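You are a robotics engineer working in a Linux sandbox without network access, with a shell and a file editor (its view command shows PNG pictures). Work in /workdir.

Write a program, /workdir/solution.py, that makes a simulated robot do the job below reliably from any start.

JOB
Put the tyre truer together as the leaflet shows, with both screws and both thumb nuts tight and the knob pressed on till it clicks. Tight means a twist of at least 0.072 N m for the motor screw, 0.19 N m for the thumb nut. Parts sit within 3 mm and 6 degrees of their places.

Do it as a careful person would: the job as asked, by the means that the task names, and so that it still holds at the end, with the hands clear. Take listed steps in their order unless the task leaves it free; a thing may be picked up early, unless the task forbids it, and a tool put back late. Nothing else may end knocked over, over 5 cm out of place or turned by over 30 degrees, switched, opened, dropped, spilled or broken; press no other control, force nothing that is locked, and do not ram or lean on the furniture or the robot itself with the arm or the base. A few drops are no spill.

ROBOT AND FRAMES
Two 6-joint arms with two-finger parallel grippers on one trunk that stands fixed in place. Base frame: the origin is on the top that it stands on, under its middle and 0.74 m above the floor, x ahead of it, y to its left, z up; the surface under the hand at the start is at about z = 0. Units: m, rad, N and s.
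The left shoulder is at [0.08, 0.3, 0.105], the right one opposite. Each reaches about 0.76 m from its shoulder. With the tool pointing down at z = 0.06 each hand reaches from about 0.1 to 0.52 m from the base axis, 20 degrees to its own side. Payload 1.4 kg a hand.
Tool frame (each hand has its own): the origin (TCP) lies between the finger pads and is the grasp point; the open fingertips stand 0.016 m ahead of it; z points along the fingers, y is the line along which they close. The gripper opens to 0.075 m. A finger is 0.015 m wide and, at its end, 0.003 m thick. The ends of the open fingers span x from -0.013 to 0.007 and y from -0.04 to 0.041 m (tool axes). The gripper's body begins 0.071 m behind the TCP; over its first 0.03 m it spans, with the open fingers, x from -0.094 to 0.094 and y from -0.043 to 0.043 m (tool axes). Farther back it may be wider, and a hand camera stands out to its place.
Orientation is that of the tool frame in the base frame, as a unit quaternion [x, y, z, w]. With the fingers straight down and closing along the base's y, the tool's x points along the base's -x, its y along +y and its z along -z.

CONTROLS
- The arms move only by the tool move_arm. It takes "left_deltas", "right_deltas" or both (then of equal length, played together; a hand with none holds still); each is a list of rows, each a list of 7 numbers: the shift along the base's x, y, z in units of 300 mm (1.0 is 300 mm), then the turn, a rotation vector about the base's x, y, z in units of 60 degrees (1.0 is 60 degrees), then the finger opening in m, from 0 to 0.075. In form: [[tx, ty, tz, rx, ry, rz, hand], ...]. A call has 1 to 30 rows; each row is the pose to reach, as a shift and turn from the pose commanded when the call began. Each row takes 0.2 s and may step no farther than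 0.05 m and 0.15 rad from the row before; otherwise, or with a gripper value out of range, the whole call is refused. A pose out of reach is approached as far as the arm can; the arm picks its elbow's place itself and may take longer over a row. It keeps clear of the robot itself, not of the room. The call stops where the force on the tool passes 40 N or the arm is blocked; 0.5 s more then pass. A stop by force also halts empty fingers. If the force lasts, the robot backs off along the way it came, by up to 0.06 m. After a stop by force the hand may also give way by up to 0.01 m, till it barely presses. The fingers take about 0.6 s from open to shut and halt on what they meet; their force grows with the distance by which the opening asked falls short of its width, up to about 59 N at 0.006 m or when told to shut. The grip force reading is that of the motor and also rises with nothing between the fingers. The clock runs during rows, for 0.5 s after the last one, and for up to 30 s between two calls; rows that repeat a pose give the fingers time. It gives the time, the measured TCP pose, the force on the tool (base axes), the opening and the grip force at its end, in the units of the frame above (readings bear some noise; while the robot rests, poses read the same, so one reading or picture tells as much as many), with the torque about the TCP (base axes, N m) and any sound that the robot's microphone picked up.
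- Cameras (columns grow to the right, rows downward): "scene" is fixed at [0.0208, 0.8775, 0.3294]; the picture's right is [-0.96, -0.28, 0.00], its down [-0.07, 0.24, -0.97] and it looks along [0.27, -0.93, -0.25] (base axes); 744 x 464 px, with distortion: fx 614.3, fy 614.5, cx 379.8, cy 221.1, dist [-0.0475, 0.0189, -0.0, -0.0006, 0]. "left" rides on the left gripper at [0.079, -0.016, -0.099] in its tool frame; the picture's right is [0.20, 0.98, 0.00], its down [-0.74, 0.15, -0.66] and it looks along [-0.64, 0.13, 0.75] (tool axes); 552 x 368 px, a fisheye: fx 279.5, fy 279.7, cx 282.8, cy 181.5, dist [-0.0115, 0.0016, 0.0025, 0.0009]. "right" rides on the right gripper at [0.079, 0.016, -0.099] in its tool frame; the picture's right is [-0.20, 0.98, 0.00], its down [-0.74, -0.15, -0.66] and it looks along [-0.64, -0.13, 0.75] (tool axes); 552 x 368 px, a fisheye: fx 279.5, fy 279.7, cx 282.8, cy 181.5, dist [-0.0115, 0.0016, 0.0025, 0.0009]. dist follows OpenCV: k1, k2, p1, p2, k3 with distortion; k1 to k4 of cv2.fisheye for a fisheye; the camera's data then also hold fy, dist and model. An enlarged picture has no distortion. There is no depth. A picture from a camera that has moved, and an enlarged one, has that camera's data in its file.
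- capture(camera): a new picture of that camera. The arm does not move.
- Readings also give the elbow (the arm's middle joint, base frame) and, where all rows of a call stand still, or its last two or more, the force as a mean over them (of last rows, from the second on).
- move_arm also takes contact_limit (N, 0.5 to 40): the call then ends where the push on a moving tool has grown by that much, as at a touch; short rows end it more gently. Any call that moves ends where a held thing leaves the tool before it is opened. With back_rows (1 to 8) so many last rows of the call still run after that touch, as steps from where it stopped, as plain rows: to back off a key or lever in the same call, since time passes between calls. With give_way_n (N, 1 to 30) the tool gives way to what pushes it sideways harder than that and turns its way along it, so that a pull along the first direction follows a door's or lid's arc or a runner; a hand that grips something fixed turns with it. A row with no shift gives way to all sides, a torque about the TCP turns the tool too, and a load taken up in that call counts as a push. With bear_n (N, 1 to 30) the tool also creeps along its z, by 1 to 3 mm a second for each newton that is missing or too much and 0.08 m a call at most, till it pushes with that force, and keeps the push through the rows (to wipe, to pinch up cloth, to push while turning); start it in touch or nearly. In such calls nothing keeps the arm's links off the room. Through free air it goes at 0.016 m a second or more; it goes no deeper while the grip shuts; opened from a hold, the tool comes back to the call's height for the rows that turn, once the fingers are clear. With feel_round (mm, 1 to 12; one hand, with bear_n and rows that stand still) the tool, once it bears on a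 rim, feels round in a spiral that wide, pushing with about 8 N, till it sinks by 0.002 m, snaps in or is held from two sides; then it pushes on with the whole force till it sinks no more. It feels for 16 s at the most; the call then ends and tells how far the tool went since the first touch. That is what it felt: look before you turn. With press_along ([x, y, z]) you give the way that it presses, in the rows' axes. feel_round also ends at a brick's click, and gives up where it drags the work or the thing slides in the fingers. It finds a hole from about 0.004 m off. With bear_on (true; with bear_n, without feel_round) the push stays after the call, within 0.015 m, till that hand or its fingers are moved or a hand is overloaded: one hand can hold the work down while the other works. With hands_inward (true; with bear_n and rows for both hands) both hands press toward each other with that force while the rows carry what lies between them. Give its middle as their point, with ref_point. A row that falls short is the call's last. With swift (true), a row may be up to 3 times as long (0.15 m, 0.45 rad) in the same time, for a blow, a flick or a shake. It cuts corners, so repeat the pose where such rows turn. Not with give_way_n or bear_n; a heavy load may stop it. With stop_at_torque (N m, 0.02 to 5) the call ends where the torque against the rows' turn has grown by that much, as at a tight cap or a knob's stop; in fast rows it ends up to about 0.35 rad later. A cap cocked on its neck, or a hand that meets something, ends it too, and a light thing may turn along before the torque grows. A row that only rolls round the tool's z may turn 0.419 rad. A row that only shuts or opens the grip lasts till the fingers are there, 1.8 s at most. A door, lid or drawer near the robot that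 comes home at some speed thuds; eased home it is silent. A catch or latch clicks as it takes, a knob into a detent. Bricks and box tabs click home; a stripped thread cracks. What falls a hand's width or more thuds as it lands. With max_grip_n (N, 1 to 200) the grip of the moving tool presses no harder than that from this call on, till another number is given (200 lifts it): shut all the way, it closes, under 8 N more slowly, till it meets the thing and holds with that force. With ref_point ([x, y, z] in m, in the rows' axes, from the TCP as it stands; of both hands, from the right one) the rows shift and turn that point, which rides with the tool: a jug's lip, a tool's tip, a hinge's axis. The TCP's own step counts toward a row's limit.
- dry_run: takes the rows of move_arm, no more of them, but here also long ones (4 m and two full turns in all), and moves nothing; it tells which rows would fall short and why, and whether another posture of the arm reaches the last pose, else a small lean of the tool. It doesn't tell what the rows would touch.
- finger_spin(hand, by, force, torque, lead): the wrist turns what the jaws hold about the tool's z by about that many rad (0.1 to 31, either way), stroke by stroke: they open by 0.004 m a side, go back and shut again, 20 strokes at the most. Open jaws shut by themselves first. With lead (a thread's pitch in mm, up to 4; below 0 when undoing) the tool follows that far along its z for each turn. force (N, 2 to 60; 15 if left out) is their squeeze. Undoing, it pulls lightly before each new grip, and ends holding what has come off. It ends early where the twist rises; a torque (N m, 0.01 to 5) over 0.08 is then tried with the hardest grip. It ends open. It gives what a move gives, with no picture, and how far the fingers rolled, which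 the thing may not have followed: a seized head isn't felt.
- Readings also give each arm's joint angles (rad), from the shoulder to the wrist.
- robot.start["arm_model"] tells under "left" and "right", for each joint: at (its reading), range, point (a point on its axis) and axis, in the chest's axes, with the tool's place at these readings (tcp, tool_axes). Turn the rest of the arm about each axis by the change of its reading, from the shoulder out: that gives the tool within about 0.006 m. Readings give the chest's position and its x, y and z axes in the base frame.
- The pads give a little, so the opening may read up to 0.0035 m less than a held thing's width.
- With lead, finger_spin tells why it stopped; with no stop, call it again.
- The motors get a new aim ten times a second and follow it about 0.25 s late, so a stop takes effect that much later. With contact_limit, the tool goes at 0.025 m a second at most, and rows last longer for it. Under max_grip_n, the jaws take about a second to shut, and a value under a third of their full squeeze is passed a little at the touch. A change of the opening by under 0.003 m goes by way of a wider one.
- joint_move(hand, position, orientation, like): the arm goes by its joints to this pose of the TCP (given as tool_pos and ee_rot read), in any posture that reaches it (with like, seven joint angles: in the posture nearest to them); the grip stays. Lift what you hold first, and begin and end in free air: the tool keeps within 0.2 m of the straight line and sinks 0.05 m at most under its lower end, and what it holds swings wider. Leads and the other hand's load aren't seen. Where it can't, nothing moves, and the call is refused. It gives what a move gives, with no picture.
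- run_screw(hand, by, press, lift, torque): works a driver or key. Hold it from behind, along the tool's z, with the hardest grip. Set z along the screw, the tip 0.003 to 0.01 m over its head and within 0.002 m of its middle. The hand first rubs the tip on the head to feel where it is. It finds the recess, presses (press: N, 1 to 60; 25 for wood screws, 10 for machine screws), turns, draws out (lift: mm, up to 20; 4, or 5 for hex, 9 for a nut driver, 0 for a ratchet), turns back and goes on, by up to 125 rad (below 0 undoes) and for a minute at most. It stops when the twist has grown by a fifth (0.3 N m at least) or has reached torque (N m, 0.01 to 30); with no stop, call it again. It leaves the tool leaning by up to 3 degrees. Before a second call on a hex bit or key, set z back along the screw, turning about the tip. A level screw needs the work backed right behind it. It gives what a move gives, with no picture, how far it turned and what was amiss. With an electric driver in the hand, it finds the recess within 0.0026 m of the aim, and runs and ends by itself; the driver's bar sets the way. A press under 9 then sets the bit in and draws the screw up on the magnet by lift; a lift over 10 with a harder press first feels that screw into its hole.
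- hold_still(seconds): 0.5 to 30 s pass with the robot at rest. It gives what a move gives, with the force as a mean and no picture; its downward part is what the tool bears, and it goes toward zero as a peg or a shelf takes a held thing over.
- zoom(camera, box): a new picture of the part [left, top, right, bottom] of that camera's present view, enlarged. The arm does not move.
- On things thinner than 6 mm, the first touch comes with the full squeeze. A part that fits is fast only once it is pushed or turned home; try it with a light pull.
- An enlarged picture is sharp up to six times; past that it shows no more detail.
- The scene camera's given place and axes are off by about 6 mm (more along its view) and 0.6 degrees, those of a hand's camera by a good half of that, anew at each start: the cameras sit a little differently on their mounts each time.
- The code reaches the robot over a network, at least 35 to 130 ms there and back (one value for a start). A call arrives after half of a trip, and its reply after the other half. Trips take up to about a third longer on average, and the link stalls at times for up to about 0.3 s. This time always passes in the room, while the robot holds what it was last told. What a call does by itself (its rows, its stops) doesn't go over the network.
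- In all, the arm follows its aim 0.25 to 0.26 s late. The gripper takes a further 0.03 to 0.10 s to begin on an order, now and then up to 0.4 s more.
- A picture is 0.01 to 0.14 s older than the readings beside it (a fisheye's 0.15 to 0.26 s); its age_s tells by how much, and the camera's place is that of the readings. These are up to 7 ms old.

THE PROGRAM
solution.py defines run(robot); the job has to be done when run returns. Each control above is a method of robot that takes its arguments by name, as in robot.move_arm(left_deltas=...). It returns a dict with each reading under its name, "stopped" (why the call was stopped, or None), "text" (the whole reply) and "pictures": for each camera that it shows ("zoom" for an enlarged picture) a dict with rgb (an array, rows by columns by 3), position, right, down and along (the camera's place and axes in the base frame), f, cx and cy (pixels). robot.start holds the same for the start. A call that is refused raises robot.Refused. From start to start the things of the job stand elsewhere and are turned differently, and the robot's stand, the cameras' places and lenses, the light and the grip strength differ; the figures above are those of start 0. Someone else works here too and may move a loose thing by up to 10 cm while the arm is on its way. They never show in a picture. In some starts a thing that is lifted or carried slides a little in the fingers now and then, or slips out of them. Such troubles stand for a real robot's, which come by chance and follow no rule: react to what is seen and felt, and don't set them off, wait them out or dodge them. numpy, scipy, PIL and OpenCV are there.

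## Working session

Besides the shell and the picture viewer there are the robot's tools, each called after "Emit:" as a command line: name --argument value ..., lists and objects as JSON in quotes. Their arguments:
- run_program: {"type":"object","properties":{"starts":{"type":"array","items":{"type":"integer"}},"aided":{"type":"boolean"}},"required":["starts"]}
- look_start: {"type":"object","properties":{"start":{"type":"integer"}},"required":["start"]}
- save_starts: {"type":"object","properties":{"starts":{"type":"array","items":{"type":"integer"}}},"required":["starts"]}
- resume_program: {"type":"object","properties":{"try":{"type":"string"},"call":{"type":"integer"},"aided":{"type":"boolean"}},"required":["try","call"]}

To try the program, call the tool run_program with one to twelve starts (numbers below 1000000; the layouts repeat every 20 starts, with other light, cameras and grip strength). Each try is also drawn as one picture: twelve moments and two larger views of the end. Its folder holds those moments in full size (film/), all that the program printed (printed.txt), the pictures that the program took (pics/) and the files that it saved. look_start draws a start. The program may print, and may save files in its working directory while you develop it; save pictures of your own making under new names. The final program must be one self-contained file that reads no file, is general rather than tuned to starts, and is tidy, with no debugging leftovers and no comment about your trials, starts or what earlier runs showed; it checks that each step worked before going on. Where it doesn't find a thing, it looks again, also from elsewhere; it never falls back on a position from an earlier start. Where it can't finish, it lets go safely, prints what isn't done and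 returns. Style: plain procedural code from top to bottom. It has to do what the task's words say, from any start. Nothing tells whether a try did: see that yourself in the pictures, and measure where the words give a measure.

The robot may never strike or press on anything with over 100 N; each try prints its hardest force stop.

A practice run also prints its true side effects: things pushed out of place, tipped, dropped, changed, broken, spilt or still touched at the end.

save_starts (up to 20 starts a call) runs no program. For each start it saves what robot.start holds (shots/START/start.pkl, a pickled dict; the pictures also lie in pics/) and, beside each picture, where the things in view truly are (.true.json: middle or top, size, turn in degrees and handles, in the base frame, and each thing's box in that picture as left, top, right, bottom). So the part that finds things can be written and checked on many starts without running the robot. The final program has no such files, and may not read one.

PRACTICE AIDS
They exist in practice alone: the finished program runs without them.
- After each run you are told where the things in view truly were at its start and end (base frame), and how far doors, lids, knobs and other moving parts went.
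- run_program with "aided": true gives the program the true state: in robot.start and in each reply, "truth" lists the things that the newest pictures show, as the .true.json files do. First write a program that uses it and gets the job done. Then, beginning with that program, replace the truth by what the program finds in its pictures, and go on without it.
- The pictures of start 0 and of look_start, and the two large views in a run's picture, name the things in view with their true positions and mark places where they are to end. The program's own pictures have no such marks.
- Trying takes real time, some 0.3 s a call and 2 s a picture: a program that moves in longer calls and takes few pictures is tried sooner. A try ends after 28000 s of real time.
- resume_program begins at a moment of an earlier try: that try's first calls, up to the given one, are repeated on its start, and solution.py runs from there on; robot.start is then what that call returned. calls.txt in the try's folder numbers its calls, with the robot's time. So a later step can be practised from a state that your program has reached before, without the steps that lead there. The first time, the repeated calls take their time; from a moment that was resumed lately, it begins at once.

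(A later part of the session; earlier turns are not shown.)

```bash
cd /workdir; cat mod/e_find.py mod/f_plan.py
```

```text
# ---------------------------------------------------------------- finding the parts

# Log of red over green, of blue over green and of brightness, each against the mat's; then their spreads.
LOOKS = {'mat': (0.02, 0.01, -0.05, 0.09, 0.05, 0.45), 'wood': (0.69, -0.05, 0.05, 0.055, 0.05, 0.4),
         'metal': (0.48, 0.19, 0.15, 0.08, 0.07, 0.45), 'dark': (0.44, 0.21, -0.95, 0.14, 0.08, 0.4),
         'brass': (0.6, -0.27, -0.05, 0.07, 0.08, 0.6), 'yellow': (0.65, -0.65, 0.25, 0.08, 0.15, 0.4),
         'orange': (0.88, -0.29, -0.1, 0.06, 0.07, 0.4), 'red': (1.55, 0.1, -0.9, 0.25, 0.12, 0.7)}
SHADES = [*LOOKS, 'other', 'covered']
ALIKE = [{'metal', 'dark'}, {'brass', 'yellow'}, {'brass', 'metal'}]
BODY = [box(-94, 9, -62, 62, -108, -55), box(-94, -25, -50, 50, -170, -108)]


def credit(expected, seen):
    """What a pixel says for a spot of a part; 'mat' stands for the ground round it."""
    if seen in ('mat', 'wood'):
        return 1.0 if expected == 'mat' else -1.0
    return 0.0 if seen == 'covered' else 1.0 if seen == expected else 0.3 if {seen, expected} in ALIKE else -0.3


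CREDIT = np.array([[credit(expected, seen) for seen in SHADES] for expected in SHADES], np.float32)


def own_hand(pic):
    """Where the picture shows its own gripper."""
    img = np.zeros(pic['rgb'].shape[:2], np.uint8)
    paint(img, pic, pic['fingers'] + BODY, tool_of(pic), 1, 0.003)
    return img > 0


def shades(pic):
    """Each pixel's place in SHADES."""
    if 'shades' not in pic:
        f, covered = np.log(cv2.GaussianBlur(pic['rgb'].astype(np.float32), (0, 0), 0.6) + 6), own_hand(pic)
        green = (mat_mask(pic) > 0) & ~covered
        if green.sum() > 3000 or 'green' not in arms[pic['hand']]:
            arms[pic['hand']]['green'] = np.median(f[green | ~green.any()][::7], 0)
        f -= arms[pic['hand']]['green']
        channels, least = (f[..., 0] - f[..., 1], f[..., 2] - f[..., 1], f[..., 1]), np.full(covered.shape, 14, np.float32)
        pic['shades'] = np.full(covered.shape, SHADES.index('other'), np.uint8)
        for i, look in enumerate(LOOKS.values()):
            d = sum(((c - mean) / spread) ** 2 for c, mean, spread in zip(channels, look[:3], look[3:]))
            pic['shades'][d < least], least = i, np.minimum(d, least)
        covered[[0, -1]] = covered[:, [0, -1]] = True
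        pic['shades'][covered] = SHADES.index('covered')
    return pic['shades']


def board_centre(pics):
    """The crossing of the grid about which the board's outline holds the most mat."""
    corner, size = np.array([-0.1, -0.85]), (90, 170)
    votes = sum(top_view(p, ((mat_mask(p) - 0.3) * ~own_hand(p)).astype(np.float32), p['T'], corner, size, 0.01) for p in pics)
    spots = corner + 0.01 * np.stack(np.indices(size), -1)
    centres = mat['origin'] + GRID * np.array([(i, j) for i in range(3, 12) for j in range(-6, 7)])
    return max(centres, key=lambda c: np.clip(votes, -0.5, 1)[(np.abs(spots - c) < BOARD - 0.005).all(-1)].sum())


def off_board(P):
    return (np.abs(P[..., :2] - world['board'][:2, 3]) - BOARD).max(-1)


def ground(P):
    return MAT_Z if world['board'] is None else np.where(off_board(P) < 0, MAT_Z, 0.0)


def assembly():
    return MODEL['bed'] + [solid for kind, at in world['fitted'] for solid in moved(MODEL[kind], at)]


def model_of(kind):
    return assembly() if kind == 'bed' else MODEL[kind]


def scene(without=None):
    """Everything that is known to stand about, as models with their poses."""
    m = mat['errors'][-3:]
    fixed = [(FEET, pose(rz(m[2]), [m[0], m[1], 0])), (FIXTURES, world['board']), (assembly(), world['bed'])]
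    loose = [(MODEL[part['kind']], part['pose']) for part in world['loose'] if part is not without]
    return [(model, O) for model, O in fixed + loose if O is not None]


def standing(model, R):
    """The model turned by R, with its middle over the origin and its lowest point at z = 0."""
    P = span(model) @ R.T
    return pose(R, -np.r_[(P.min(0) + P.max(0))[:2] / 2, P[:, 2].min()])


def template(model, rest):
    """Spots on the top of a resting model and round it, the look of each, and their spacing."""
    P = apply(rest, span(model))
    cell = np.sqrt(np.prod(np.ptp(P[:, :2], axis=0)) / 110)
    half = (P[:, :2].max(0) / cell).astype(int) + 4
    spots = (np.stack(np.indices(2 * half + 1), -1) - half).reshape(-1, 2) * cell
    eye = np.array([0, 0, 3.0])
    D = np.c_[spots, np.zeros(len(spots))] - eye
    depth = np.array([entry(s, apply(inv(rest), eye), D @ rest[:3, :3], -0.3 * MM) for s in model])
    hit = np.isfinite(depth.min(0))
    top = eye + D[hit] * depth.min(0)[hit, None]
    looks = [model[i]['look'] for i in depth.argmin(0)[hit]]
    apart = norm(spots[:, None] - top[:, :2])
    ring = np.nonzero(np.abs(apart.min(1) - 1.5 * MM - 1.5 * cell) < 0.5 * cell)[0]
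    P = np.vstack([top, np.c_[spots[ring], top[apart[ring].argmin(1), 2]]])
    return P, np.array([SHADES.index(look if look in LOOKS else 'other') for look in looks + ['mat'] * len(ring)]), cell


def view_weight(pic, P):
    """How well the picture shows these places from above."""
    v = pic['T'][:3, 3] - P
    steep = v[..., 2] / norm(v)
    shown = inside(pic, project(pic, apply(inv(pic['T']), P)), 0) & (steep > 0.45)
    return shown * steep ** 3 * np.minimum(pic['f'] / norm(v) / 1200, 2)


def agreement(views, P, table, R, places):
    """Mean credit of the spots P, turned by R, at each of many places."""
    total, seen = np.zeros(len(places)), np.full(len(places), 0.05 * len(P))
    for pic, shade in views:
        w = view_weight(pic, places)
        k = np.nonzero(w)[0]
        if len(k):
            C = inv(pic['T']).astype(np.float32)
            Q = apply(C, places[k]).astype(np.float32)[:, None] + (P @ (C[:3, :3] @ R).T).astype(np.float32)
            scale = np.float32(pic['f']) / np.maximum(Q[..., 2], np.float32(MM))
            u, v = [np.clip(Q[..., i] * scale + np.float32(c + 0.5), 0, shade.shape[1 - i] - 1).astype(np.int32)
                    for i, c in enumerate((pic['cx'], pic['cy']))]
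            found = shade[v, u]
            total[k] += w[k] * table[np.arange(len(P)), found].sum(1)
            shown = (found != SHADES.index('covered')).mean(1)
            seen[k] += w[k] * len(P) * np.sqrt(shown)
    return total / seen


def uncovered(pics, others):
    """The pictures' shades, without the things that are known already."""
    views = [(pic, shades(pic).copy()) for pic in pics]
    for pic, shade in views:
        for model, O in others:
            paint(shade, pic, model, O, SHADES.index('covered'), 0.002)
    return views


def lattice(low, high, step):
    return np.stack(np.meshgrid(*[np.arange(a, b + 1e-9, step) for a, b in zip(low, high)]), -1).reshape(-1, 2)


def guesses(model, rest, views, low, high, count):
    """The likeliest poses of a model that rests in this way within an area."""
    P, looks, cell = template(model, rest)
    table, step = CREDIT[looks], max(cell, 0.002)
    is_round = all(s['kind'] == 'hole' or (s['kind'] == 'rod' and s['axis'] == 2) for s in model) and abs(rest[2, 2]) > 0.9
    places = lattice(low, high, step)
    places = np.c_[places, ground(places)]
    middle = P[norm(P[:, :2]).argmin()][None]
    places = places[agreement(views, middle, np.where(CREDIT[:1] > 0, -1, CREDIT[:1] < 0), np.eye(3), places) > 0.2]
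    yaws = np.zeros(1) if is_round else np.arange(30) * np.pi / 15
    if not len(places):
        return []
    score, found = np.array([agreement(views, P[::2], table[::2], rz(yaw), places) for yaw in yaws]), []
    while len(found) < count and score.max() > 0.05:
        i, k = np.unravel_index(score.argmax(), score.shape)
        score[np.ix_(np.cos(yaws - yaws[i]) > 0.5, norm(places - places[k]) < 4 * step)] = -1
        near = lattice(places[k, :2] - step, places[k, :2] + step, step / 3)
        near, turns = np.c_[near, ground(near)], yaws[i] + (yaws[:1] if is_round else np.linspace(-0.15, 0.15, 7))
        fine = np.array([agreement(views, P, table, rz(yaw), near) for yaw in turns])
        i, k = np.unravel_index(fine.argmax(), fine.shape)
        found.append((fine.max(), pose(rz(turns[i]), near[k]) @ rest))
    return found


def shell(model, gap=0.003):
    """Points all over a model's surface."""
    P = []
    for solid in [s for s in model if s['kind'] in ('box', 'rod')]:
        C = corners(solid)
        if solid['kind'] == 'box':
            steps = [np.linspace(a, b, int((b - a) / gap) + 2) for a, b in zip(solid['lo'], solid['hi'])]
            Q = np.stack(np.meshgrid(*steps), -1).reshape(-1, 3)
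            P.append(Q[distance(solid, Q) > -1e-6])
        else:
            P += [C[:16] + u * (C[16:] - C[:16]) for u in np.linspace(0, 1, int(np.ptp(solid['a']) / gap) + 2)]
            P += [(end + end.mean(0)) / 2 for end in (C[:16], C[16:])]
    return np.vstack(P)


def grounded(model, O):
    """The pose moved up or down until the model touches the ground."""
    P = apply(O, shell(model))
    return shifted(O, UP * (ground(P) - P[:, 2]).max())


def obstacles(others):
    """The solids of these things, and the bounds of each in the outer axes."""
    solids = [(solid, inv(O), apply(O, corners(solid))) for model, O in others for solid in model if len(corners(solid))]
    return [s[:2] for s in solids], np.array([s[2].min(0) for s in solids]), np.array([s[2].max(0) for s in solids])


def room(P, near, most=0.02):
    """The least distance from the points to the obstacles, where that is under most."""
    solids, low, high = near
    apart = np.maximum(low - P.max(0), P.min(0) - high).max(1)
    for i in np.argsort(apart):
        if apart[i] < most:
            most = min(most, distance(solids[i][0], apply(solids[i][1], P)).min())
    return most


def lies_flat(kind, O, others):
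    """Whether nothing can be holding the part aslant: no board's edge and no other thing."""
    P = apply(O, shell(model_of(kind)))
    edge = off_board(P)
    return kind != 'spindle' and (edge.max() < -0.002 or edge.min() > 0.002) and room(P, obstacles(others)) > 0.003


def best_views(pics, p, count):
    """Copies of the pictures that show a place best."""
    def worth(pic):
        u, v = np.clip(project(pic, apply(inv(pic['T']), p)), 0, np.array(pic['rgb'].shape[1::-1]) - 1).astype(int)
        return view_weight(pic, p) * (shades(pic)[v, u] != SHADES.index('covered'))
    return [dict(pic) for pic in sorted(pics, key=worth)[::-1][:count] if worth(pic) > 0]


def untwisted(kind, O, like):
    """A round part's pose, turned about its own axis to lie nearest to another."""
    if kind not in ROUND:
        return O
    axis = O[:3, :3] @ ROUND[kind][1]
    return swung(O, apply(O, ROUND[kind][0]), axis * (offset(like, O)[3:] @ axis))


def refit(kind, pics, O, others, either_way=True):
    """A lying part's pose from its edges, and the share of them that fit."""
    model = model_of(kind)
    gap = np.ptp(span(model), axis=0).max() / 40
    reaches, spread = np.geomspace(1.5 + 2.5 * gap / MM, 0.5, 15 if gap > MM else 6), [0.004, 0.004, 0, 0, 0, 0.15]
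    if gap < MM:
        O = search_edges(pics, model, [shifted(O, [*d, 0]) for d in lattice([-0.004] * 2, [0.004] * 2, 0.0004)], others, gap, 0.3)
        reaches, spread[5] = reaches[2:], spread[5] * (abs(O[2, 2]) < 0.7)
    starts = [O, swung(O, apply(O, span(model).mean(0)), UP * np.pi)][:1 + (kind == 'clamp' and either_way)]
    if not lies_flat(kind, O, others):
        spread, middle = [0.004, 0.004, 0.002, 0.1, 0.1, spread[5]], apply(O, span(model).mean(0))
        leans = np.arange(0, 0.75 if gap < MM else 0.3, 0.14) if abs(off_board(middle)) < 20 * gap and tilt(O) < 0.03 else [0]
        starts = [grounded(model, swung(T, middle, [0, -a, 0])) if a else T for T in starts for a in leans]
    found, share = max((fit_edges(pics, model, T, spread, reaches, others, gap) for T in starts), key=lambda fit: fit[1])
    return untwisted(kind, found, O), share


def find(kind, R, pics, low, high, others):
    """The pose of a part that rests as R turns it within an area, and how sure that is."""
    model, views, best = model_of(kind), uncovered(pics, others), (None, 0.0)
    found = guesses(model, standing(model, R), views, low, high, 4)
    for score, O in [g for g in found if g[0] > max(found, key=lambda g: g[0])[0] - 0.15]:
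        O, share = refit(kind, best_views(pics, apply(O, span(model).mean(0)), 4), O, others)
        if room(apply(O, shell(model)), obstacles(others)) > -0.003:
            best = max(best, (O, (score + share) / 2), key=lambda b: b[1])
            DBG.append((kind, score, share))  # dev
    return best
DBG = []  # dev


# ---------------------------------------------------------------- choosing grasps

LEANS = (0, 0.15, -0.15, 0.3, -0.3, 0.45, 0.6)
ALL_ROUND = np.arange(24) * np.pi / 12
ALONG, ACROSS = (0, np.pi), (np.pi / 2, -np.pi / 2)


def pinch(at, yaw, lean, depth, aside=0.0):
    """Tool pose in a part's axes at which the fingertips reach depth past the point at (all in mm)."""
    return hand_pose(np.array(at) * MM, yaw, lean, yaw) @ pose(p=np.array([-aside, 0, depth - 15.5]) * MM)


def grasp(width, at, depth, yaws, leans, cost=0.0, aside=0.0, use='fit'):
    """Tool poses that the part's symmetry makes one and the same grasp.

    use: to 'fit' the part, to 'raise' it when it has fallen over, or to 'shift' it as it lies.
    """
    poses = [pinch(at, yaw, lean, depth, aside) for yaw in yaws for lean in leans]
    return dict(width=width * MM, cost=cost, use=use, poses=poses)


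GRASPS = {
    'knob': [grasp(22, (0, 0, 11), 5, ALL_ROUND, [lean]) for lean in LEANS],
    'motor': [grasp(53.3, (-14.65, -29, 26), 5.6, [yaw], [lean]) for yaw in ACROSS for lean in LEANS]
    + [grasp(28, (-12, -29, 26), 5, [yaw], [lean], 0.5) for yaw in ALONG for lean in LEANS],
    'screw': [grasp(9, (0, 0, 12.3), 3.3, ALL_ROUND, [lean]) for lean in LEANS]
    + [grasp(9, (0, 0, 12.3), 1.4, ALL_ROUND, [lean], 0, -3 * np.sign(lean), 'raise') for lean in (0.74, 0.8, -0.58, -0.64)]
    + [grasp(9, (0, 0, 12.3), 2.2, ALL_ROUND, [lean], 0, 0, 'shift') for lean in (1.37, -1.37)]
    + [grasp(9, (0, 0, 12.3), 1.6, ALL_ROUND, [-1.05], 0, 2.5, 'shift')]
    + [grasp(9, (0, 0, 12.3), 1.6, ALL_ROUND, [1.69], 0, 2.5, 'shift')],
    'spindle': [grasp(6.4, (0, 0, 15.8), -5, ACROSS, LEANS)]
    + [grasp(31.6, (0, 0, 15.8), 4, ALONG, [lean], 1.0) for lean in LEANS],
    'clamp': [grasp(25, (x, 0, 15.4), 3, [yaw], [lean], abs(x) / 60) for x in (0, -12, 12) for yaw in ALONG for lean in LEANS],
    'nut': [grasp(24.6, (0, 0, 10), 4, ALL_ROUND, [lean]) for lean in LEANS]
    + [grasp(24.6, (0, 0, 10), 3, ALL_ROUND, [lean], 0, 0, 'raise') for lean in (0.75, 0.45, -0.45, -0.6)],
    'block': [grasp(18.8, (x, 0, 35.5), 3, [yaw], [lean], abs(x) / 60) for x in (0, -15, 15) for yaw in ALONG for lean in LEANS],
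}
# Heights over a part's seat (mm) at which it meets its pins and at which it is let go, and how far the jaws open then.
FIT = {'knob': (9.8, 0, 10), 'motor': (11, 0, 10), 'screw': (10.8, 5.7, 5), 'spindle': (8.6, 0, 8), 'clamp': (26.2, 4.2, 6),
       'nut': (7, 5.7, 12), 'block': (11, 5, 3)}


def finger_points(stations, gap):
    """Points on the outside of the finger on the side of +y, closed."""
    z, *sizes = np.array(FINGER[::-1]).T
    P = []
    for level in stations:
        x0, x1, thick = [np.interp(level, z, size) for size in sizes]
        P += [(x, y, level) for x in np.linspace(x0, x1, int((x1 - x0) / gap) + 2)
              for y in (0, thick * np.interp(x, (x0, x0 + 0.5 * (x1 - x0)), (0.6, 1)))]
    return np.array(P) * MM


FINGER_POINTS = [finger_points(np.linspace(16.5, -9, 11), 2.5), finger_points(np.linspace(-14, -50, 8), 6)]
# The gripper's body, the wrist, and the camera on its stalk.
BODY_POINTS = [shell([box(-94, 9, -45, 45, -101, -55)], 0.012), shell([rod(2, (-44, 0), -250, -101, 48)], 0.03),
               shell([box(9, 98, -36, 36, -135, -82)], 0.015)]


def hand_points(opening):
    return [np.vstack([(P + [0, opening / 2, 0]) * [1, s, 1] for s in (-1, 1)]) for P in FINGER_POINTS] + BODY_POINTS


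def clearance(clouds, T, near, most=0.008):
    """The least distance to the obstacles and the least height over the ground of points that ride on the tool."""
    height = np.inf
    for P in [apply(T, cloud) for cloud in clouds]:
        most, height = room(P, near, most), min(height, (P[:, 2] - ground(P)).min())
    return most, height


def effort(hand, T, opening, lift, near):
    """How awkward it is to work at the pose T and up to lift over it; inf where that can't be done."""
    free = spare(hand, T)
    free = min(free, spare(hand, shifted(T, UP * lift + 0.003 * outward(hand, T)))) if free > 0.04 else free
    if free < 0.04:
        return np.inf
    clouds = hand_points(opening)
    clear, height = clearance(clouds, T, near)
    if clear < 0.7 * MM or height < MM:
        return np.inf
    clear = min(clear, clearance(clouds[:2], shifted(T, UP * 0.012), near)[0], clearance(clouds[1:], T, near)[1])
    return (3 * (1 - clear / 0.008) ** 2 + max(0, 1 - free / 0.2) ** 2 + 2 * np.arccos(min(-T[2, 2], 1)) ** 2
            + (norm(T[:2, 3] - shoulder(hand)[:2]) / 0.52) ** 6)


def ways(kind, *uses):
    return [(hand, i) for hand in SIDE for i, entry in enumerate(GRASPS[kind]) if entry['use'] in uses]


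def options(kind, O, slack, lift, near, among):
    """For each hand and grasp that can hold the part at O: the least effort, its tool pose in the part's axes, the opening."""
    found = {}
    for hand, i in among:
        entry = GRASPS[kind][i]
        for extra, cost in slack:
            opening, cost = min(entry['width'] + extra, OPEN), cost + entry['cost'] + world['failed'].count((kind, hand, i))
            best = min([(effort(hand, O @ G, opening, lift, near) + cost, G, opening) for G in entry['poses']],
                       key=lambda option: option[0])
            if best[0] < found.get((hand, i), [np.inf])[0]:
                found[hand, i] = best
            if best[0] < 1.5:
                break
    return found


TO_TAKE = ((0.016, 0), (0.011, 0.3), (0.007, 1.0))


def resting_places(kind, R, yaws, near):
    """Poses on the mat with room for a part that is turned by R and then by the yaws: a list for each of a few spots."""
    rest, centre = standing(MODEL[kind], R), world['board'][:2, 3]
    P = apply(rest, shell(MODEL[kind], 0.008))
    slim, radius = np.abs(P[:, :2]).max(0).min() + 0.008, norm(P[:, :2]).max()
    spots = [(room(np.array([[*p, MAT_Z + 0.003]]), near, radius + 0.045), *p)
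             for p in lattice(centre - BOARD + slim, centre + BOARD - slim, 0.0125)]
    chosen = []
    for _, x, y in sorted((abs(x - 0.27) + 0.3 * abs(y) - 6 * clear, x, y) for clear, x, y in spots if clear > slim):
        if len(chosen) < 7 and all(np.hypot(x - p[0], y - p[1]) > 0.08 for p in chosen):
            chosen.append((x, y))
            poses = [pose(rz(yaw), [x, y, MAT_Z]) @ rest for yaw in yaws]
            yield [S for S in poses if room(apply(S, P), near) > 0.008 and off_board(apply(S, P)).max() < -0.003]


def handiest(found):
    return dict(sorted(found.items(), key=lambda item: item[1][0])[:8])


def by_way_of_mat(kind, R, takes, onward, near):
    """The best route that puts a part down, turned by R, where one of the onward grasps can take it; a cost comes first."""
    best, floor = (np.inf,), min(t[0] for t in takes.values()) + 2 * min(p[0] for p in onward.values())
    yaws = [0] if kind in ('knob', 'screw', 'nut') and R[2, 2] == 1 else ALL_ROUND[::2]
    for places in resting_places(kind, R, yaws, near):
        for S in places:
            again = options(kind, S, TO_TAKE[:1], 0.025, near, onward)
            downs = options(kind, S, TO_TAKE[1:2], 0.025, near, takes) if again else {}
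            for key in downs:
                cost = takes[key][0] + downs[key][0] + min(again[k][0] + 2 * onward[k][0] for k in again)
                if cost < best[0]:
                    best = cost, *key, takes[key], downs[key], S
        if best[0] < floor + 1.5:
            break
    return best


def plan(part, seat):
    """The next carry toward a seat: the hand, its grasp, how it takes the part, how it lets go, and where if not there."""
    kind, O, near = part['kind'], part['pose'], obstacles(scene(part))
    mouth, release, slack = np.array(FIT[kind]) * MM
    takes = options(kind, O, TO_TAKE, 0.025, near, ways(kind, 'fit', *['raise'] * int(tilt(O) > 0.3)))
    puts = options(kind, shifted(seat, UP * release), [(slack, 0)], mouth - release + 0.012, near, ways(kind, 'fit'))
    routes = [(takes[key][0] + 2 * puts[key][0], *key, takes[key], puts[key], None) for key in takes if key in puts]
    best, detour = min(routes, key=lambda route: route[0], default=(np.inf,)), 5 if kind == 'screw' else 1.5
    if takes and puts and best[0] > min(t[0] for t in takes.values()) + 2 * min(p[0] for p in puts.values()) + detour + 0.5:
        route = by_way_of_mat(kind, np.eye(3), handiest(takes), handiest(puts), near)
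        best = route if route[0] + detour < best[0] else best
    if best[0] == np.inf and kind in FALLEN and tilt(O) > 1:
        takes = options(kind, O, TO_TAKE, 0.025, near, ways(kind, 'shift'))
        if takes:
            best = by_way_of_mat(kind, FALLEN[kind], takes, dict.fromkeys(ways(kind, 'raise'), (0.5,)), near)
    if best[0] == np.inf:
        raise Trouble(f'no hand can bring the {kind} to its place')
    return best[1:]


# Turning by strokes: the height on the seated part down to which the fingers reach, how far aside on the pads its axis
# lies, the opening and the lift for going back (all in mm), and the leans to choose from.
STROKE = {'screw': (11, 2, 13.5, 9, (0.1, 0.18, 0.26)), 'nut': (5, -3, 40, 0, (0, 0.1, 0.2, 0.3, 0.4))}


def plan_strokes(kind, seat, near):
    """The hand, the tool's pose in the seat's axes at the start of a clockwise stroke, and the stroke's angle."""
    level, aside, opening, lift, leans = STROKE[kind]
    shut, wide, step, best = hand_points(GRASPS[kind][0]['width']), hand_points(opening * MM), np.pi / 24, (0, None)
    for hand in SIDE:
        for lean in leans:
            G = pinch((0, 0, 0), 0, lean, 1, aside)
            G = shifted(G, UP * (level * MM - apply(G, shut[0])[:, 2].min()))
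            poses = [shifted(seat @ pose(rz(-i * step)) @ G, UP * 0.002) for i in range(48)]
            passes = [min(spare(hand, T), spare(hand, shifted(T, UP * (lift + FIT[kind][1]) * MM + 0.003 * outward(hand, T)))) > 0.05
                      and min(clearance(shut, T, near)[0], clearance(wide, shifted(T, UP * lift * MM), near)[0]) > 0.5 * MM
                      for T in poses] * 2
            ends = [ok and clearance(wide, T, near)[0] > 0 for ok, T in zip(passes, poses)] * 2
            for first, n in [(first, n) for first in range(48) for n in range(4, 27)]:
                if n * (1 - 0.6 * lean) > best[0] and ends[first] and ends[first + n] and all(passes[first:first + n]):
                    best = n * (1 - 0.6 * lean), (hand, pose(rz(-first * step)) @ G, n * step)
    return best[1]
```

```bash
cd /workdir; cat mod/g_move.py; sed -n 1,250p mod/h_work.py
```

```text
# ---------------------------------------------------------------- getting about

def raised(hand, T, z):
    """T lifted to the height z and tipped outward as little as the arm needs."""
    tries = (pose(turn(-lean * sideways(hand, T)) @ T[:3, :3], [*T[:2, 3], z]) for lean in np.arange(0, 1.2, 0.03))
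    best = (-np.inf, T)
    for lifted in tries:
        best = max(best, (spare(hand, lifted), lifted), key=lambda b: b[0])
        if best[0] > 0.03:
            break
    if best[0] < -0.03:
        raise Trouble('a pose is out of reach')
    return best[1]


def column(hand, T, z):
    """Poses straight up from T to the height z."""
    n = int(max(z - T[2, 3], 0) / 0.015 + 0.9)
    return [T] + [raised(hand, T, T[2, 3] + (z - T[2, 3]) * (i + 1) / n) for i in range(n)]


def bulk(hand, jaws):
    """Points on the hand and on what it holds, in the tool's axes."""
    load = arms[hand]['load']
    if load:
        return hand_points(load['width']) + [apply(load['held'], shell(MODEL[load['part']['kind']]))]
    return hand_points(jaws)


def surroundings(hand):
    load = arms[hand]['load']
    return obstacles(scene(load['part'] if load else None))


def travel(hand, B, jaws=None, least=0.0):
    """Go up as far as the things on the way ask for, across by the joints, and down to the true pose B."""
    arm, A = arms[hand], tool_pose(hand)
    clouds, near = bulk(hand, max(arm['jaws'], jaws or 0)), surroundings(hand)
    if norm((A - B)[:2, 3]) > 0.04:
        least = max(least, 0.06 + max(T[2, 3] - apply(T, np.vstack(clouds))[:, 2].min() for T in (A, B)))
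    for z in [*np.arange(max(min(A[2, 3], B[2, 3]), least), 0.18, 0.015), 0.18]:
        rise, fall = column(hand, A, z), column(hand, B, z)[::-1]
        a, b = read_angles(hand) if len(rise) == 1 else angles_for(hand, rise[-1]), angles_for(hand, fall[0])
        n = int(max(np.abs(b - a).max() / 0.1, norm(offset(rise[-1], fall[0])[:3]) / 0.035)) + 1
        across = [true_pose(hand, c)[0] for c in np.linspace(a, b, n + 1)[1:-1]]
        across = [T if T[2, 3] > z else raised(hand, T, z) for T in across]
        if all(min(clearance(clouds, T, near, 0.015)) > 0.014 for T in [rise[-1], *across, fall[0]]):
            break
    arm['lead'] = np.zeros(6)
    first = [command(hand, T) for T in rise[1:]]
    if jaws is not None and first and not arm['load']:
        done, first = glide(hand, first), []
    done = glide(hand, first + [command(hand, T) for T in across + fall + fall[-1:]], jaws)
    say('  travel', hand, 'z', round(z, 3), 'to', B[:3, 3] * 1e3, 't', link['reply']['t'])  # dev
    check_load(hand)
    if not done:
        raise Trouble('the arm was stopped on its way')


def holds(hand, width):
    return -0.004 < reading(hand, 'finger_gap') - width < 0.003


def check_load(hand):
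    """Make sure that the fingers still hold what they took."""
    load, gap = arms[hand]['load'], float(reading(hand, 'finger_gap'))
    if load and not holds(hand, load['width']):
        say('GAP', reading(hand, 'finger_gap'), tool_pose(hand)[:3, 3] * 1e3)  # dev
        arms[hand]['load'] = dict(load, width=gap + MM) if gap > 0.002 else None
        raise Trouble(f"the {load['part']['kind']} slipped in the fingers")


def leaning(hand, x, y, z, yaw):
    """The most upright pose at a place, mirrored for the right hand and kept over the board."""
    y = min(y, 0.46 if world['board'] is None else 0.41 + world['board'][1, 3] * SIDE[hand])
    return raised(hand, hand_pose([x, y * SIDE[hand], z], yaw * SIDE[hand]), z)


def park(hand):
    if not arms[hand]['parked']:
        travel(hand, leaning(hand, 0.25, 0.42, 0.17, 0.5))
        arms[hand]['parked'] = True


def use(hand):
    park('left' if hand == 'right' else 'right')


def hover_over(hand, T, jaws=None):
    """Travel to the lowest pose over T that is well clear of everything, and choose the side to come in from."""
    use(hand)
    clouds, near = bulk(hand, jaws), surroundings(hand)
    lift = next(h for h in np.arange(0.012, 0.2, 0.004) if h > 0.07 or min(clearance(clouds, shifted(T, UP * h), near, 0.01)) > 0.009)
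    aside = 0.004 * sideways(hand, T)
    arms[hand]['side'] = max((1, -1), key=lambda s: clearance(clouds, shifted(T, s * aside + UP * 0.012), near)[0])
    above = raised(hand, T, T[2, 3] + lift)
    travel(hand, above, jaws)
    return above


def come_down(hand, T, lift):
    """Come down to a true pose, always from the same side, so that the joints' play is taken up alike each time."""
    goal, now, s = command(hand, T), arms[hand]['aim'], arms[hand]['side']
    top, sidestep = shifted(goal, UP * lift), s * np.r_[0.005 * sideways(hand, T), 0, 0, 0.03]
    up = [shifted(now, UP * (top[2, 3] - now[2, 3]))] * 2 if now[2, 3] < top[2, 3] else [pose(top[:3, :3], np.r_[top[:2, 3], now[2, 3]])]
    heights = [*np.arange(lift, 0.011, -0.004), *np.arange(min(lift, 0.01), 0.0005, -0.002), 0, 0]
    stops = up + [nudge(top, sidestep * u) for u in (1, 1, 0.5)] + [shifted(goal, UP * z) for z in heights]
    done = glide(hand, stops, step=0.02)
    check_load(hand)
    return done


def correct(hand, T, gain):
    """Learn from how far the tool has come to rest from T."""
    arm, error = arms[hand], offset(T, tool_pose(hand))
    limit = np.repeat([0.009, 0.05], 3)
    arm['lead'] = np.clip(arm['lead'] + gain * error, -limit, limit)
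    return error


def line_up(hand, T, lift=0.008):
    arrived = come_down(hand, T, lift)
    fix(hand)
    error = correct(hand, T, 0.85 * arrived)
    say('    line up', error * 1e3)  # dev


# ---------------------------------------------------------------- looking for things

COUNT = {'motor': 1, 'block': 1, 'spindle': 1, 'clamp': 1, 'knob': 1, 'nut': 2, 'screw': 2}
# Where the left hand looks from (x, y, yaw); the right hand's are mirrored.
VIEWS = [(0.33, 0.24, -0.5), (0.44, 0.26, -0.1), (0.37, 0.35, 1.25), (0.36, 0.49, 1.3), (0.25, 0.4, 1.35), (0.28, 0.26, -1.38),
         (0.24, 0.24, -1.8), (0.24, 0.12, -1.63), (0.22, 0.02, -2.45), (0.34, 0.02, -1.7), (0.42, 0.08, -0.61)]
SURE = 0.56


def tour(hand, views, z, measure_tips=False):
    """Wide pictures from a row of places."""
    pics, tips = [], []
    for i, (x, y, yaw) in enumerate(views):
        try:
            travel(hand, leaning(hand, x, y, z, yaw), OPEN, z - 0.02)
        except Trouble:
            continue
        pics.append(fix(hand))
        keep(pics[-1], f'{hand}{i}')  # dev
        if measure_tips and i % 3 == 0:
            tips.append(fingertip_offset(hand)[0])
    if tips:
        arms[hand]['mount'] = shifted(arms[hand]['mount'], -np.median(tips, 0))
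        say('tips', np.array(tips) * 1e3)  # dev
        solve_errors()
    park(hand)
    if sum(pic['fixed'] for pic in pics) < 3:
        raise Trouble('the mat was not found')
    return [pic for pic in pics if pic['fixed']]


def first_look():
    """Measure both arms on the mat's grid, and the board's place on it."""
    for hand in SIDE:
        glide(hand, [command(hand, T) for T in column(hand, tool_pose(hand), 0.16)])
    left = tour('left', VIEWS, 0.17, True)
    world['board'] = pose(p=[*board_centre(left), MAT_Z])
    right = tour('right', VIEWS, 0.17, True)
    slip = np.r_[board_centre(left) - board_centre(right), 0]
    say('slip', slip)  # dev
    for pic in right:
        pic['T'] = shifted(pic['T'], slip)
    for taken in mat['fixes']:
        taken['camera'] = shifted(taken['camera'], slip * (taken['hand'] == 'right'))
    for _ in range(3):
        solve_errors()
    return left + right


def work_area():
    x, y = world['board'][:2, 3]
    return np.array([0.06, max(y - 0.45, -0.6)]), np.array([x + 0.17, min(y + 0.45, 0.6)])


def spot_things(pics, least, fallen):
    """Add to the world what the pictures show of the things that are not known yet; True once all are."""
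    if world['bed'] is None:
        O, sure = find('bed', np.eye(3), pics, *work_area(), scene())
        say('found bed', round(sure, 2), O is not None and O[:3, 3] * 1e3)  # dev
        if sure < least - 0.08:
            return False
        world['bed'] = O
    for kind in COUNT:
        while missing(kind):
            O, sure = max((find(kind, R, pics, *work_area(), scene()) for R in rests(kind)[:1 + fallen]), key=lambda found: found[1])
            say('found', kind, round(sure, 2), O is not None and (O[:3, 3] * 1e3, round(np.degrees(heading(O))), round(np.degrees(tilt(O)))))  # dev
            if sure < least:
                break
            world['loose'].append(dict(kind=kind, pose=O))
    return not any(map(missing, COUNT))


def missing(kind):
    return COUNT[kind] - sum(part['kind'] == kind for part in world['loose']) - sum(k == kind for k, _ in world['fitted'])


def search_all(pics, fallen=False):
    """Find the bed and every part, looking again from other places as long as any is missing."""
    for shift in ((0.02, 0.04, 0.2), (-0.03, -0.03, -0.2)):
        if spot_things(pics, SURE, fallen) or spot_things(pics, SURE, True):
            return
        for hand in SIDE:
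            use(hand)
            pics = pics[-33:] + tour(hand, np.array(VIEWS) + shift, 0.15)
    spot_things(pics, SURE - 0.1, True)
    if world['bed'] is None:
        raise Trouble('the bed was not found')


def middle_of(kind, O):
    """The middle of a part at a pose, and its radius."""
    P = span(MODEL[kind])
    middle = (P.min(0) + P.max(0)) / 2
    return apply(O, middle), norm(P - middle).max()


def close_up(hand, kind, O):
    """A wide picture and an enlarged one of where a part is expected."""
    middle, radius = middle_of(kind, O)
    return [fix(hand), look_at(hand, middle, 1.1 * radius + 0.012)]


def follow_bed(pics, others, reach=3):
    """Bring the bed's pose up to date."""
    O, share = fit_edges(pics, assembly(), world['bed'], [0.003, 0.003, 0, 0, 0, 0.03], np.geomspace(reach, 0.4, 6), others, 1.5 * MM)
    if share < 0.5:
        say('bed share', share)  # dev
        O, share = fit_edges(pics, assembly(), world['bed'], [0.01, 0.01, 0, 0, 0, 0.1], np.geomspace(12, 0.4, 18), others, 2.5 * MM)
    if share < 0.4:
        raise Trouble('the bed is not where it was')
    say('      bed', offset(O, world['bed'])[[0, 1, 5]] * 1e3, round(share, 2))  # dev
    world['bed'] = O


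# ---------------------------------------------------------------- taking and putting

def look_again(hand, part, either_way=False):
    """Bring a lying part's pose up to date; False if it is turned otherwise than it was."""
    kind, old = part['kind'], part['pose']
    pics = close_up(hand, kind, old)
    O, share = refit(kind, pics[1:], old, scene(part), either_way)
    say('    look', kind, offset(O, old) * 1e3, round(share, 2), pics[0]['fixed'])  # dev
    keep(pics[1], 'look', (MODEL[kind], O))  # dev
    if share < 0.45:
        raise Trouble(f'the {kind} is not where it was')
    part['pose'] = O
    return norm(offset(O, old)[3:]) < 0.2


def look_in_hand(pic, load):
    """Bring a held part's pose in the tool's axes up to date, searching wider where it may have slid."""
    model, gap = MODEL[load['part']['kind']], middle_of(load['part']['kind'], load['held'])[1] / 25
    own, others = [dict(pic, T=arms[pic['hand']]['mount'])], [(assembly(), inv(tool_of(pic)) @ world['bed'])]
    spread, reaches = [0.002, 0.001, 0.0005, 0.02, 0.05, 0.02], (2.5, 1.8, 1.3, 1, 0.7, 0.5, 0.4)
    load['held'], share = fit_edges(own, model, load['held'], spread, reaches, others, gap, load['anchor'])
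    if share < 0.6:
        tries = [swung(shifted(load['held'], np.array([x, 0, z]) * MM), np.array([0, 0, 0.012]), [0, pitch, 0])
                 for x in range(-6, 7) for z in range(-3, 6) for pitch in np.linspace(-0.3, 0.3, 19)]
        slid, better = fit_edges(own, model, search_edges(own, model, tries, others, gap, 0.7), spread, reaches[2:], others, gap)
        say('      slid?', offset(slid, load['held']) * 1e3, round(share, 2), round(better, 2))  # dev
        if better > max(share + 0.12, 0.5):
            load['held'] = load['anchor'] = slid
    say('      in hand', offset(load['held'], load['anchor']) * 1e3, round(share, 2))  # dev
    keep(pic, 'hand', (model, tool_of(pic) @ load['held']))  # dev


def take(hand, part, width, G, opening):
    """Grip a lying part with the tool at G in its axes; False if it lies otherwise than planned for."""
    kind = part['kind']
    hover_over(hand, part['pose'] @ G, opening)
    if not look_again(hand, part, True):
        return False
    top = apply(part['pose'], span(MODEL[kind]))[:, 2].max()
    lift = np.clip(top + 0.003 - apply(part['pose'] @ G, [0, 0, 0.0155])[2], 0.008, 0.016)
    line_up(hand, shifted(part['pose'] @ G, UP * (lift + 0.003)))
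    for attempt in range(5):
        come_down(hand, part['pose'] @ G, lift)
        if not look_again(hand, part):
            return False
        error = correct(hand, part['pose'] @ G, 0.7)
        say('    at grasp', error * 1e3)  # dev
        if norm(error[:2]) < 0.0011 + 0.0004 * attempt and abs(error[2]) < 0.0014 + 0.0003 * attempt:
            break
    else:
        raise Trouble(f'the fingers did not get round the {kind}')
    set_jaws(hand, 0, 5, max_grip_n=200)
    say('  gripped', kind, reading(hand, 'finger_gap') * 1e3, reading(hand, 'finger_force'))  # dev
    if not holds(hand, width):
        set_jaws(hand, opening)
        raise Trouble(f'the fingers did not grip the {kind}')
    pics = close_up(hand, kind, part['pose'])
    held = nudge(np.eye(4), offset(inv(tool_pose(hand)) @ part['pose'] @ G, np.eye(4)) * [1, 0, 1, 0, 1, 0]) @ inv(G)
    load = arms[hand]['load'] = dict(part=part, width=width, held=held, anchor=held)
    look_in_hand(pics[1], load)
    load['anchor'] = load['held']
    return True


def let_go(hand, slack):
    arm = arms[hand]
    load, arm['load'] = arm['load'], None
    load['part']['pose'] = tool_pose(hand) @ load['held']
    set_jaws(hand, load['width'] + slack)
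    glide(hand, [shifted(arm['aim'], UP * 0.012)])


def set_down(hand, S):
    """Put the held part on the mat at the pose S."""
    load = arms[hand]['load']
    kind = load['part']['kind']
    hover_over(hand, S @ inv(load['held']))
    look_in_hand(close_up(hand, kind, tool_pose(hand) @ load['held'])[1], load)
    T = S @ inv(load['held'])
    line_up(hand, shifted(T, UP * 0.007))
    for press in (0.002, 0.004, 0.007):
        come_down(hand, shifted(T, -UP * press), 0.01)
        fix(hand)
        say('    set down', offset(T, tool_pose(hand)) * 1e3, reading(hand, 'force'))  # dev
        if tool_pose(hand)[2, 3] < T[2, 3] + 0.0007:
            break
    let_go(hand, 0.011)
    load['part']['pose'] = grounded(MODEL[kind], pose(S[:3, :3], load['part']['pose'][:3, 3]))


def study(hand, load):
    """Measure the bed and the held part afresh; the part's pose and the enlarged picture."""
    kind = load['part']['kind']
    pics = close_up(hand, kind, tool_pose(hand) @ load['held'])
    look_in_hand(pics[1], load)
    follow_bed(pics, [(MODEL[kind], tool_pose(hand) @ load['held'])])
    return tool_pose(hand) @ load['held'], pics[1]


def clicked():
    return 'snap' in link['heard'] or 'click' in link['heard']


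def put_in(hand, at):
    """Bring the held part on to its pins, or into its hole, and push it down to where it is let go."""
    arm = arms[hand]
    load, kind = arm['load'], arm['load']['part']['kind']
    mouth, release, slack = np.array(FIT[kind]) * MM
    dip = min(0.006, mouth - release + 0.002)

    def tool_at(height):
        return shifted(world['bed'] @ at, UP * height) @ inv(load['held'])

    above = hover_over(hand, tool_at(mouth))
    link['heard'] = ''
    study(hand, load)
    if above[2, 3] > tool_at(mouth + 0.02)[2, 3]:
        line_up(hand, raised(hand, tool_at(mouth), above[2, 3] - 0.008))
    for _ in range(2):
        line_up(hand, tool_at(mouth + 0.005))
    study(hand, load)
    for attempt in range(24):
        seek = 0.0004 * np.sqrt(max(attempt - 3, 0)) * rz(2.4 * attempt)[:, 0]
        come_down(hand, shifted(tool_at(mouth - dip), seek), dip + 0.007)
        O, pic = study(hand, load)
        rim = shifted(world['bed'] @ at, UP * mouth)
        say('    try', attempt, offset(O, rim) * 1e3, 'F', reading(hand, 'force'))  # dev
        if O[2, 3] < rim[2, 3] - min(0.002, 0.6 * (mouth - release)):
            break
        if O[2, 3] > rim[2, 3] + 0.001 and attempt % 3 == 0:
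            arm['lead'][2] = max(arm['lead'][2] - 0.002, -0.006)
        elif O[2, 3] > rim[2, 3] + 0.001:
            ray = O[:3, 3] - pic['T'][:3, 3]
            O = shifted(O, ray * (rim[2, 3] - O[2, 3]) / ray[2])
```

```bash
cd /workdir; sed -n 250,500p mod/h_work.py
```

```text
            O = shifted(O, ray * (rim[2, 3] - O[2, 3]) / ray[2])
            load['held'] = load['anchor'] = inv(tool_pose(hand)) @ O
        error = offset(shifted(rim, seek), O)
        arm['lead'] += error * [0.7, 0.7, 0, 0.5, 0.5, 0.5]
    else:
        raise Trouble(f'the {kind} would not go in')
    for press in (0.002, 0.005, 0.009, 0.014):
        goal = arm['aim'].copy()
        goal[2, 3] = command(hand, tool_at(release - press))[2, 3]
        glide(hand, [goal, goal], step=0.003)
        check_load(hand)
        O, _ = study(hand, load)
        height = (O - world['bed'] @ at)[2, 3]
        say('    pushed', press, height * 1e3, 'F', reading(hand, 'force'))  # dev
        if clicked() if kind == 'knob' else height < release + 0.001 or kind in STROKE:
            break
    glide(hand, [shifted(arm['aim'], UP * (press - 0.002))] * 2)
    let_go(hand, slack)


def find_on_pins(pic, kind, at, low, high):
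    """A part's pose between two heights over its seat and the share of its edges that fit; off centre only if need be."""
    model, seat, others = MODEL[kind], world['bed'] @ at, [(assembly(), world['bed'])]
    gap, free, fits = middle_of(kind, at)[1] / 25, 0.0 if kind in STROKE else 0.05, []
    for aside, doubt in ((0, 0.0), (0.0016, 0.1)):
        tries = [shifted(seat, [*xy, z]) for xy in lattice([-aside] * 2, [aside] * 2, 0.0004) for z in np.arange(low, high, 0.0003)]
        O, share = fit_edges([pic], model, search_edges([pic], model, tries, others, gap), [0.0003, 0.0003, 0.003, free, free, free / 5],
                             (1.5, 1, 0.7, 0.5, 0.4)[2 * (free == 0):], others, gap)
        fits.append((O, share - doubt))
        if share > 0.7:
            break
    return max(fits, key=lambda fit: fit[1])


def height_over_seat(hand, part, at, low, high):
    """Measure how far a part on its pins stands over its seat, at the corner that is farthest off."""
    kind, model = part['kind'], MODEL[part['kind']]
    O = shifted(world['bed'] @ at, UP * (low + high) / 2)
    pics = close_up(hand, kind, O)
    follow_bed(pics, [(model, O)], 2)
    O, share = find_on_pins(pics[1], kind, at, low, high)
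    keep(pics[1], 'seat', (MODEL[kind], O))  # dev
    say('    over seat', offset(O, world['bed'] @ at) * 1e3, round(share, 2))  # dev
    if share < 0.42:
        world['placed'] = None
        raise Trouble(f'the {kind} is not on its pins')
    part['pose'] = O
    return (apply(O, span(model)) - apply(world['bed'] @ at, span(model)))[:, 2].max()


# ---------------------------------------------------------------- turning screws and nuts

# The squeeze (N) for running a part down and the twist (N m) that ends a stroke; then, for drawing it tight,
# the angle of a step, the twist over that of free running that is enough, and how often it has to be felt.
TWIST = {'screw': (55, 0.1, 0.1, 0.09, 3), 'nut': (30, 0.15, 0.025, 0.27, 1)}


def twist(hand):
    return reading(hand, 'wrist_torque')[2]


def draw_tight(hand, aims, enough, times):
    """Turn on step by step with the hardest grip; True once the twist has been high enough so many times."""
    set_jaws(hand, 0, 2, max_grip_n=200)
    for aim in aims:
        if not glide(hand, [aim]):
            return False
        say('      snug', reading(hand, 'wrist_torque'), 'F', reading(hand, 'force'), 'gap', reading(hand, 'finger_gap') * 1e3, 'lag', offset(aim, read_pose(hand))[5] * 1e3)  # dev
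        times -= twist(hand) > enough
        if not times:
            return True
    return False


def swing_back(hand, arc, lift):
    """Go back with open jaws, lift over the poses of a stroke, and down to the first of them."""
    back = [command(hand, shifted(T, UP * lift)) for T in arc[::-1]]
    down = [command(hand, shifted(arc[0], UP * lift * u)) for u in ((1, 0.7, 0.4, 0.2, 0, 0) if lift else (0,))]
    for _ in range(3):
        here = int(np.argmin([norm(offset(T, arms[hand]['aim'])[3:]) for T in back]))
        if glide(hand, [back[here], *back[here:], *down]):
            return
    raise Trouble('the arm was stopped on its way')


def tighten(part, at):
    """Turn a screw or a nut down stroke by stroke, and draw it tight."""
    kind = part['kind']
    (opening, lift), height = np.array(STROKE[kind][2:4]) * MM, FIT[kind][1] * MM
    squeeze, ending, step, enough, times = TWIST[kind]
    strokes = plan_strokes(kind, world['bed'] @ at, obstacles(scene(part)))
    if strokes is None:
        raise Trouble(f'no hand can turn the {kind}')
    hand, G, sweep = strokes
    say('strokes', hand, np.degrees(sweep), 'lean', np.arccos(-G[2, 2]), 'yaw', np.degrees(heading(world['bed'] @ at @ G @ pose(FLIP))))  # dev
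    arm, press = arms[hand], 0.001 if kind == 'screw' else 0.003

    def arc(up=0.0, angles=np.linspace(0, sweep, int(sweep / 0.135) + 2)):
        rise = np.clip(height - 0.0015, -0.0005, 0.003) if kind == 'screw' else max(height, 0)
        return [shifted(world['bed'] @ at @ pose(rz(-a)) @ G, UP * (rise + up)) for a in angles]

    hover_over(hand, arc()[0], opening)
    height = height_over_seat(hand, part, at, -0.002, FIT[kind][0] * MM + 0.002)
    for _ in range(2):
        line_up(hand, arc(0.012)[0])
    come_down(hand, arc()[0], 0.012)
    usual, heights, free, resisted = arm['lead'].copy(), [], [0.06], False
    while len(heights) < 9 or heights[-9] - height > 0.0003:
        height = height_over_seat(hand, part, at, height - 0.0015, height + 0.001)
        heights.append(height)
        for _ in range(3):
            error = correct(hand, arc()[0], 0.5)
            arm['lead'] = usual + np.clip(arm['lead'] - usual, -0.0025, 0.0025)
            say('    start', error * 1e3, 'lead', arms[hand]['lead'][:3] * 1e3, 'F', reading(hand, 'force'), 'lag', (read_angles(hand) - ik(hand, arm['aim'])) * 1e3)  # dev
            if norm(error[:2]) < 0.003 and -0.002 < error[2] < 0.0025:
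                break
            come_down(hand, arc()[0], 0.008)
            fix(hand)
        low, stalled = height < 0.0018, len(heights) > 2 and heights[-3] - height < 0.0002
        if low and (resisted or stalled):
            aims = [command(hand, T) for T in arc(-press / 2, np.arange(0, sweep, step)[1:30])]
            tight, resisted = draw_tight(hand, aims, np.median(free) + enough, times), False
            say('  snugged', tight, 'height', round(height * 1e3, 2), 'free', np.median(free))  # dev
            if tight:
                set_jaws(hand, opening, 2)
                return True
        else:
            aims = [arm['aim']] * 2 + [command(hand, T) for T in arc(-press)[1:]]
            whole = glide(hand, aims + aims[-1:], 0, max_grip_n=squeeze, stop_at_torque=ending if low else 0.3)
            resisted = not whole or twist(hand) > np.median(free) + 0.07
            free += [twist(hand)] * (not resisted)
            say('  stroke', len(heights), 'height', round(height * 1e3, 2), 'twist', reading(hand, 'wrist_torque'), 'F', reading(hand, 'force'), 'gap', reading(hand, 'finger_gap') * 1e3, reading(hand, 'finger_force'), 't', link['reply']['t'])  # dev
        set_jaws(hand, opening, 2)
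        swing_back(hand, arc(), lift)
    raise Trouble(f'the {kind} did not get tight')


# ---------------------------------------------------------------- the job

def carry(part, at):
    """Take a part to its seat, or to a place on the mat where it can be taken better."""
    kind = part['kind']
    hand, i, (_, G, opening), (_, H, _), stage = route = plan(part, world['bed'] @ at)
    say('PLAN', kind, hand, i, round(route[2][0], 1), round(route[3][0], 1), 'stage', stage is not None and stage[:3, 3] * 1e3, 't', link['reply']['t'])  # dev
    world['choice'] = kind, hand, i
    if take(hand, part, GRASPS[kind][i]['width'], G, opening):
        load = arms[hand]['load']
        load['held'] = load['anchor'] = load['held'] @ G @ inv(H)
        if stage is not None:
            set_down(hand, stage)
        else:
            put_in(hand, at)
            world.update(placed=part, released=part)
            part.update(hand=hand, grasp=H)
    world['choice'] = None


def is_seated(part, at):
    """Look from above whether a part that needs no turning has gone all the way down."""
    kind, hand = part['kind'], part['hand']
    hover_over(hand, shifted(world['bed'] @ at @ part['grasp'], UP * FIT[kind][1] * MM), arms[hand]['jaws'])
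    height = height_over_seat(hand, part, at, -0.002, FIT[kind][0] * MM + 0.002)
    return height < 0.0025 and (kind != 'knob' or clicked())


def fit(kind, at):
    """One of the leaflet's steps, or what is left to do of it."""
    for _ in range(12):
        part = world['placed'] or next((part for part in world['loose'] if part['kind'] == kind), None)
        if part is None or missing(kind):
            raise Trouble(f'a {kind} was not found')
        if not world['placed']:
            carry(part, at)
        elif tighten(part, at) if kind in STROKE else is_seated(part, at):
            world.update(placed=None, released=None, loose=[other for other in world['loose'] if other is not part])
            world['fitted'].append((kind, at))
            return
        else:
            world['placed'] = None
    raise Trouble(f'the {kind} could not be seated')


def put_aside(hand):
    """Set the held part down where there is room for it."""
    load = arms[hand]['load']
    kind, near = load['part']['kind'], surroundings(hand)
    places = [(effort(hand, S @ inv(load['held']), load['width'] + 0.011, 0.025, near) + 3 * tilt(S), S)
              for R in rests(kind) for spot in resting_places(kind, R, ALL_ROUND[::2], near) for S in spot]
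    cost, S = min(places, key=lambda place: place[0], default=(np.inf, None))
    if cost == np.inf:
        raise Trouble(f'there is no room to put the {kind} down')
    set_down(hand, S)


def free_hands():
    """Put down what the hands hold, and take them out of the way."""
    for hand, arm in arms.items():
        if arm['load']:
            put_aside(hand)
        elif not arm['parked']:
            set_jaws(hand, max(arm['jaws'], reading(hand, 'finger_gap') + 0.006))
    for hand in SIDE:
        park(hand)


def start_afresh(at):
    """Find everything anew. A part that was let go at its seat and shows nowhere else gets a second look there."""
    free_hands()
    pics, released = [pic for hand in SIDE for pic in tour(hand, VIEWS, 0.17)], world['released']
    world.update(bed=None, released=None, loose=[world['placed']] if world['placed'] else [])
    if not spot_things(pics, SURE, True):
        if released and missing(released['kind']):
            world['placed'] = released
            world['loose'].append(released)
        search_all(pics, True)
    if world['placed']:
        world['placed']['pose'] = world['bed'] @ at


def do_step(kind, at):
    for attempt in range(5):
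        try:
            if attempt:
                start_afresh(at)
            return fit(kind, at)
        except (Trouble, link['robot'].Refused) as trouble:
            say('TROUBLE', trouble)  # dev
            reason = str(trouble)
            world['failed'].append(world['choice'])
            world['choice'] = None
    raise Trouble(reason)


def run(robot):
    connect(robot)
    try:
        search_all(first_look())
        checkpoint('survey')  # dev
        for kind, at in STEPS:
            do_step(kind, at)
            checkpoint(f'step{len(world["fitted"])}')  # dev
    except (Trouble, robot.Refused) as trouble:
        print(f"Not done: {', '.join(kind for kind, _ in STEPS[len(world['fitted']):])} ({trouble}).")
    for _ in range(3):
        try:
            return free_hands()
        except (Trouble, robot.Refused) as trouble:
            print(f'The hands are not clear yet ({trouble}).')
```

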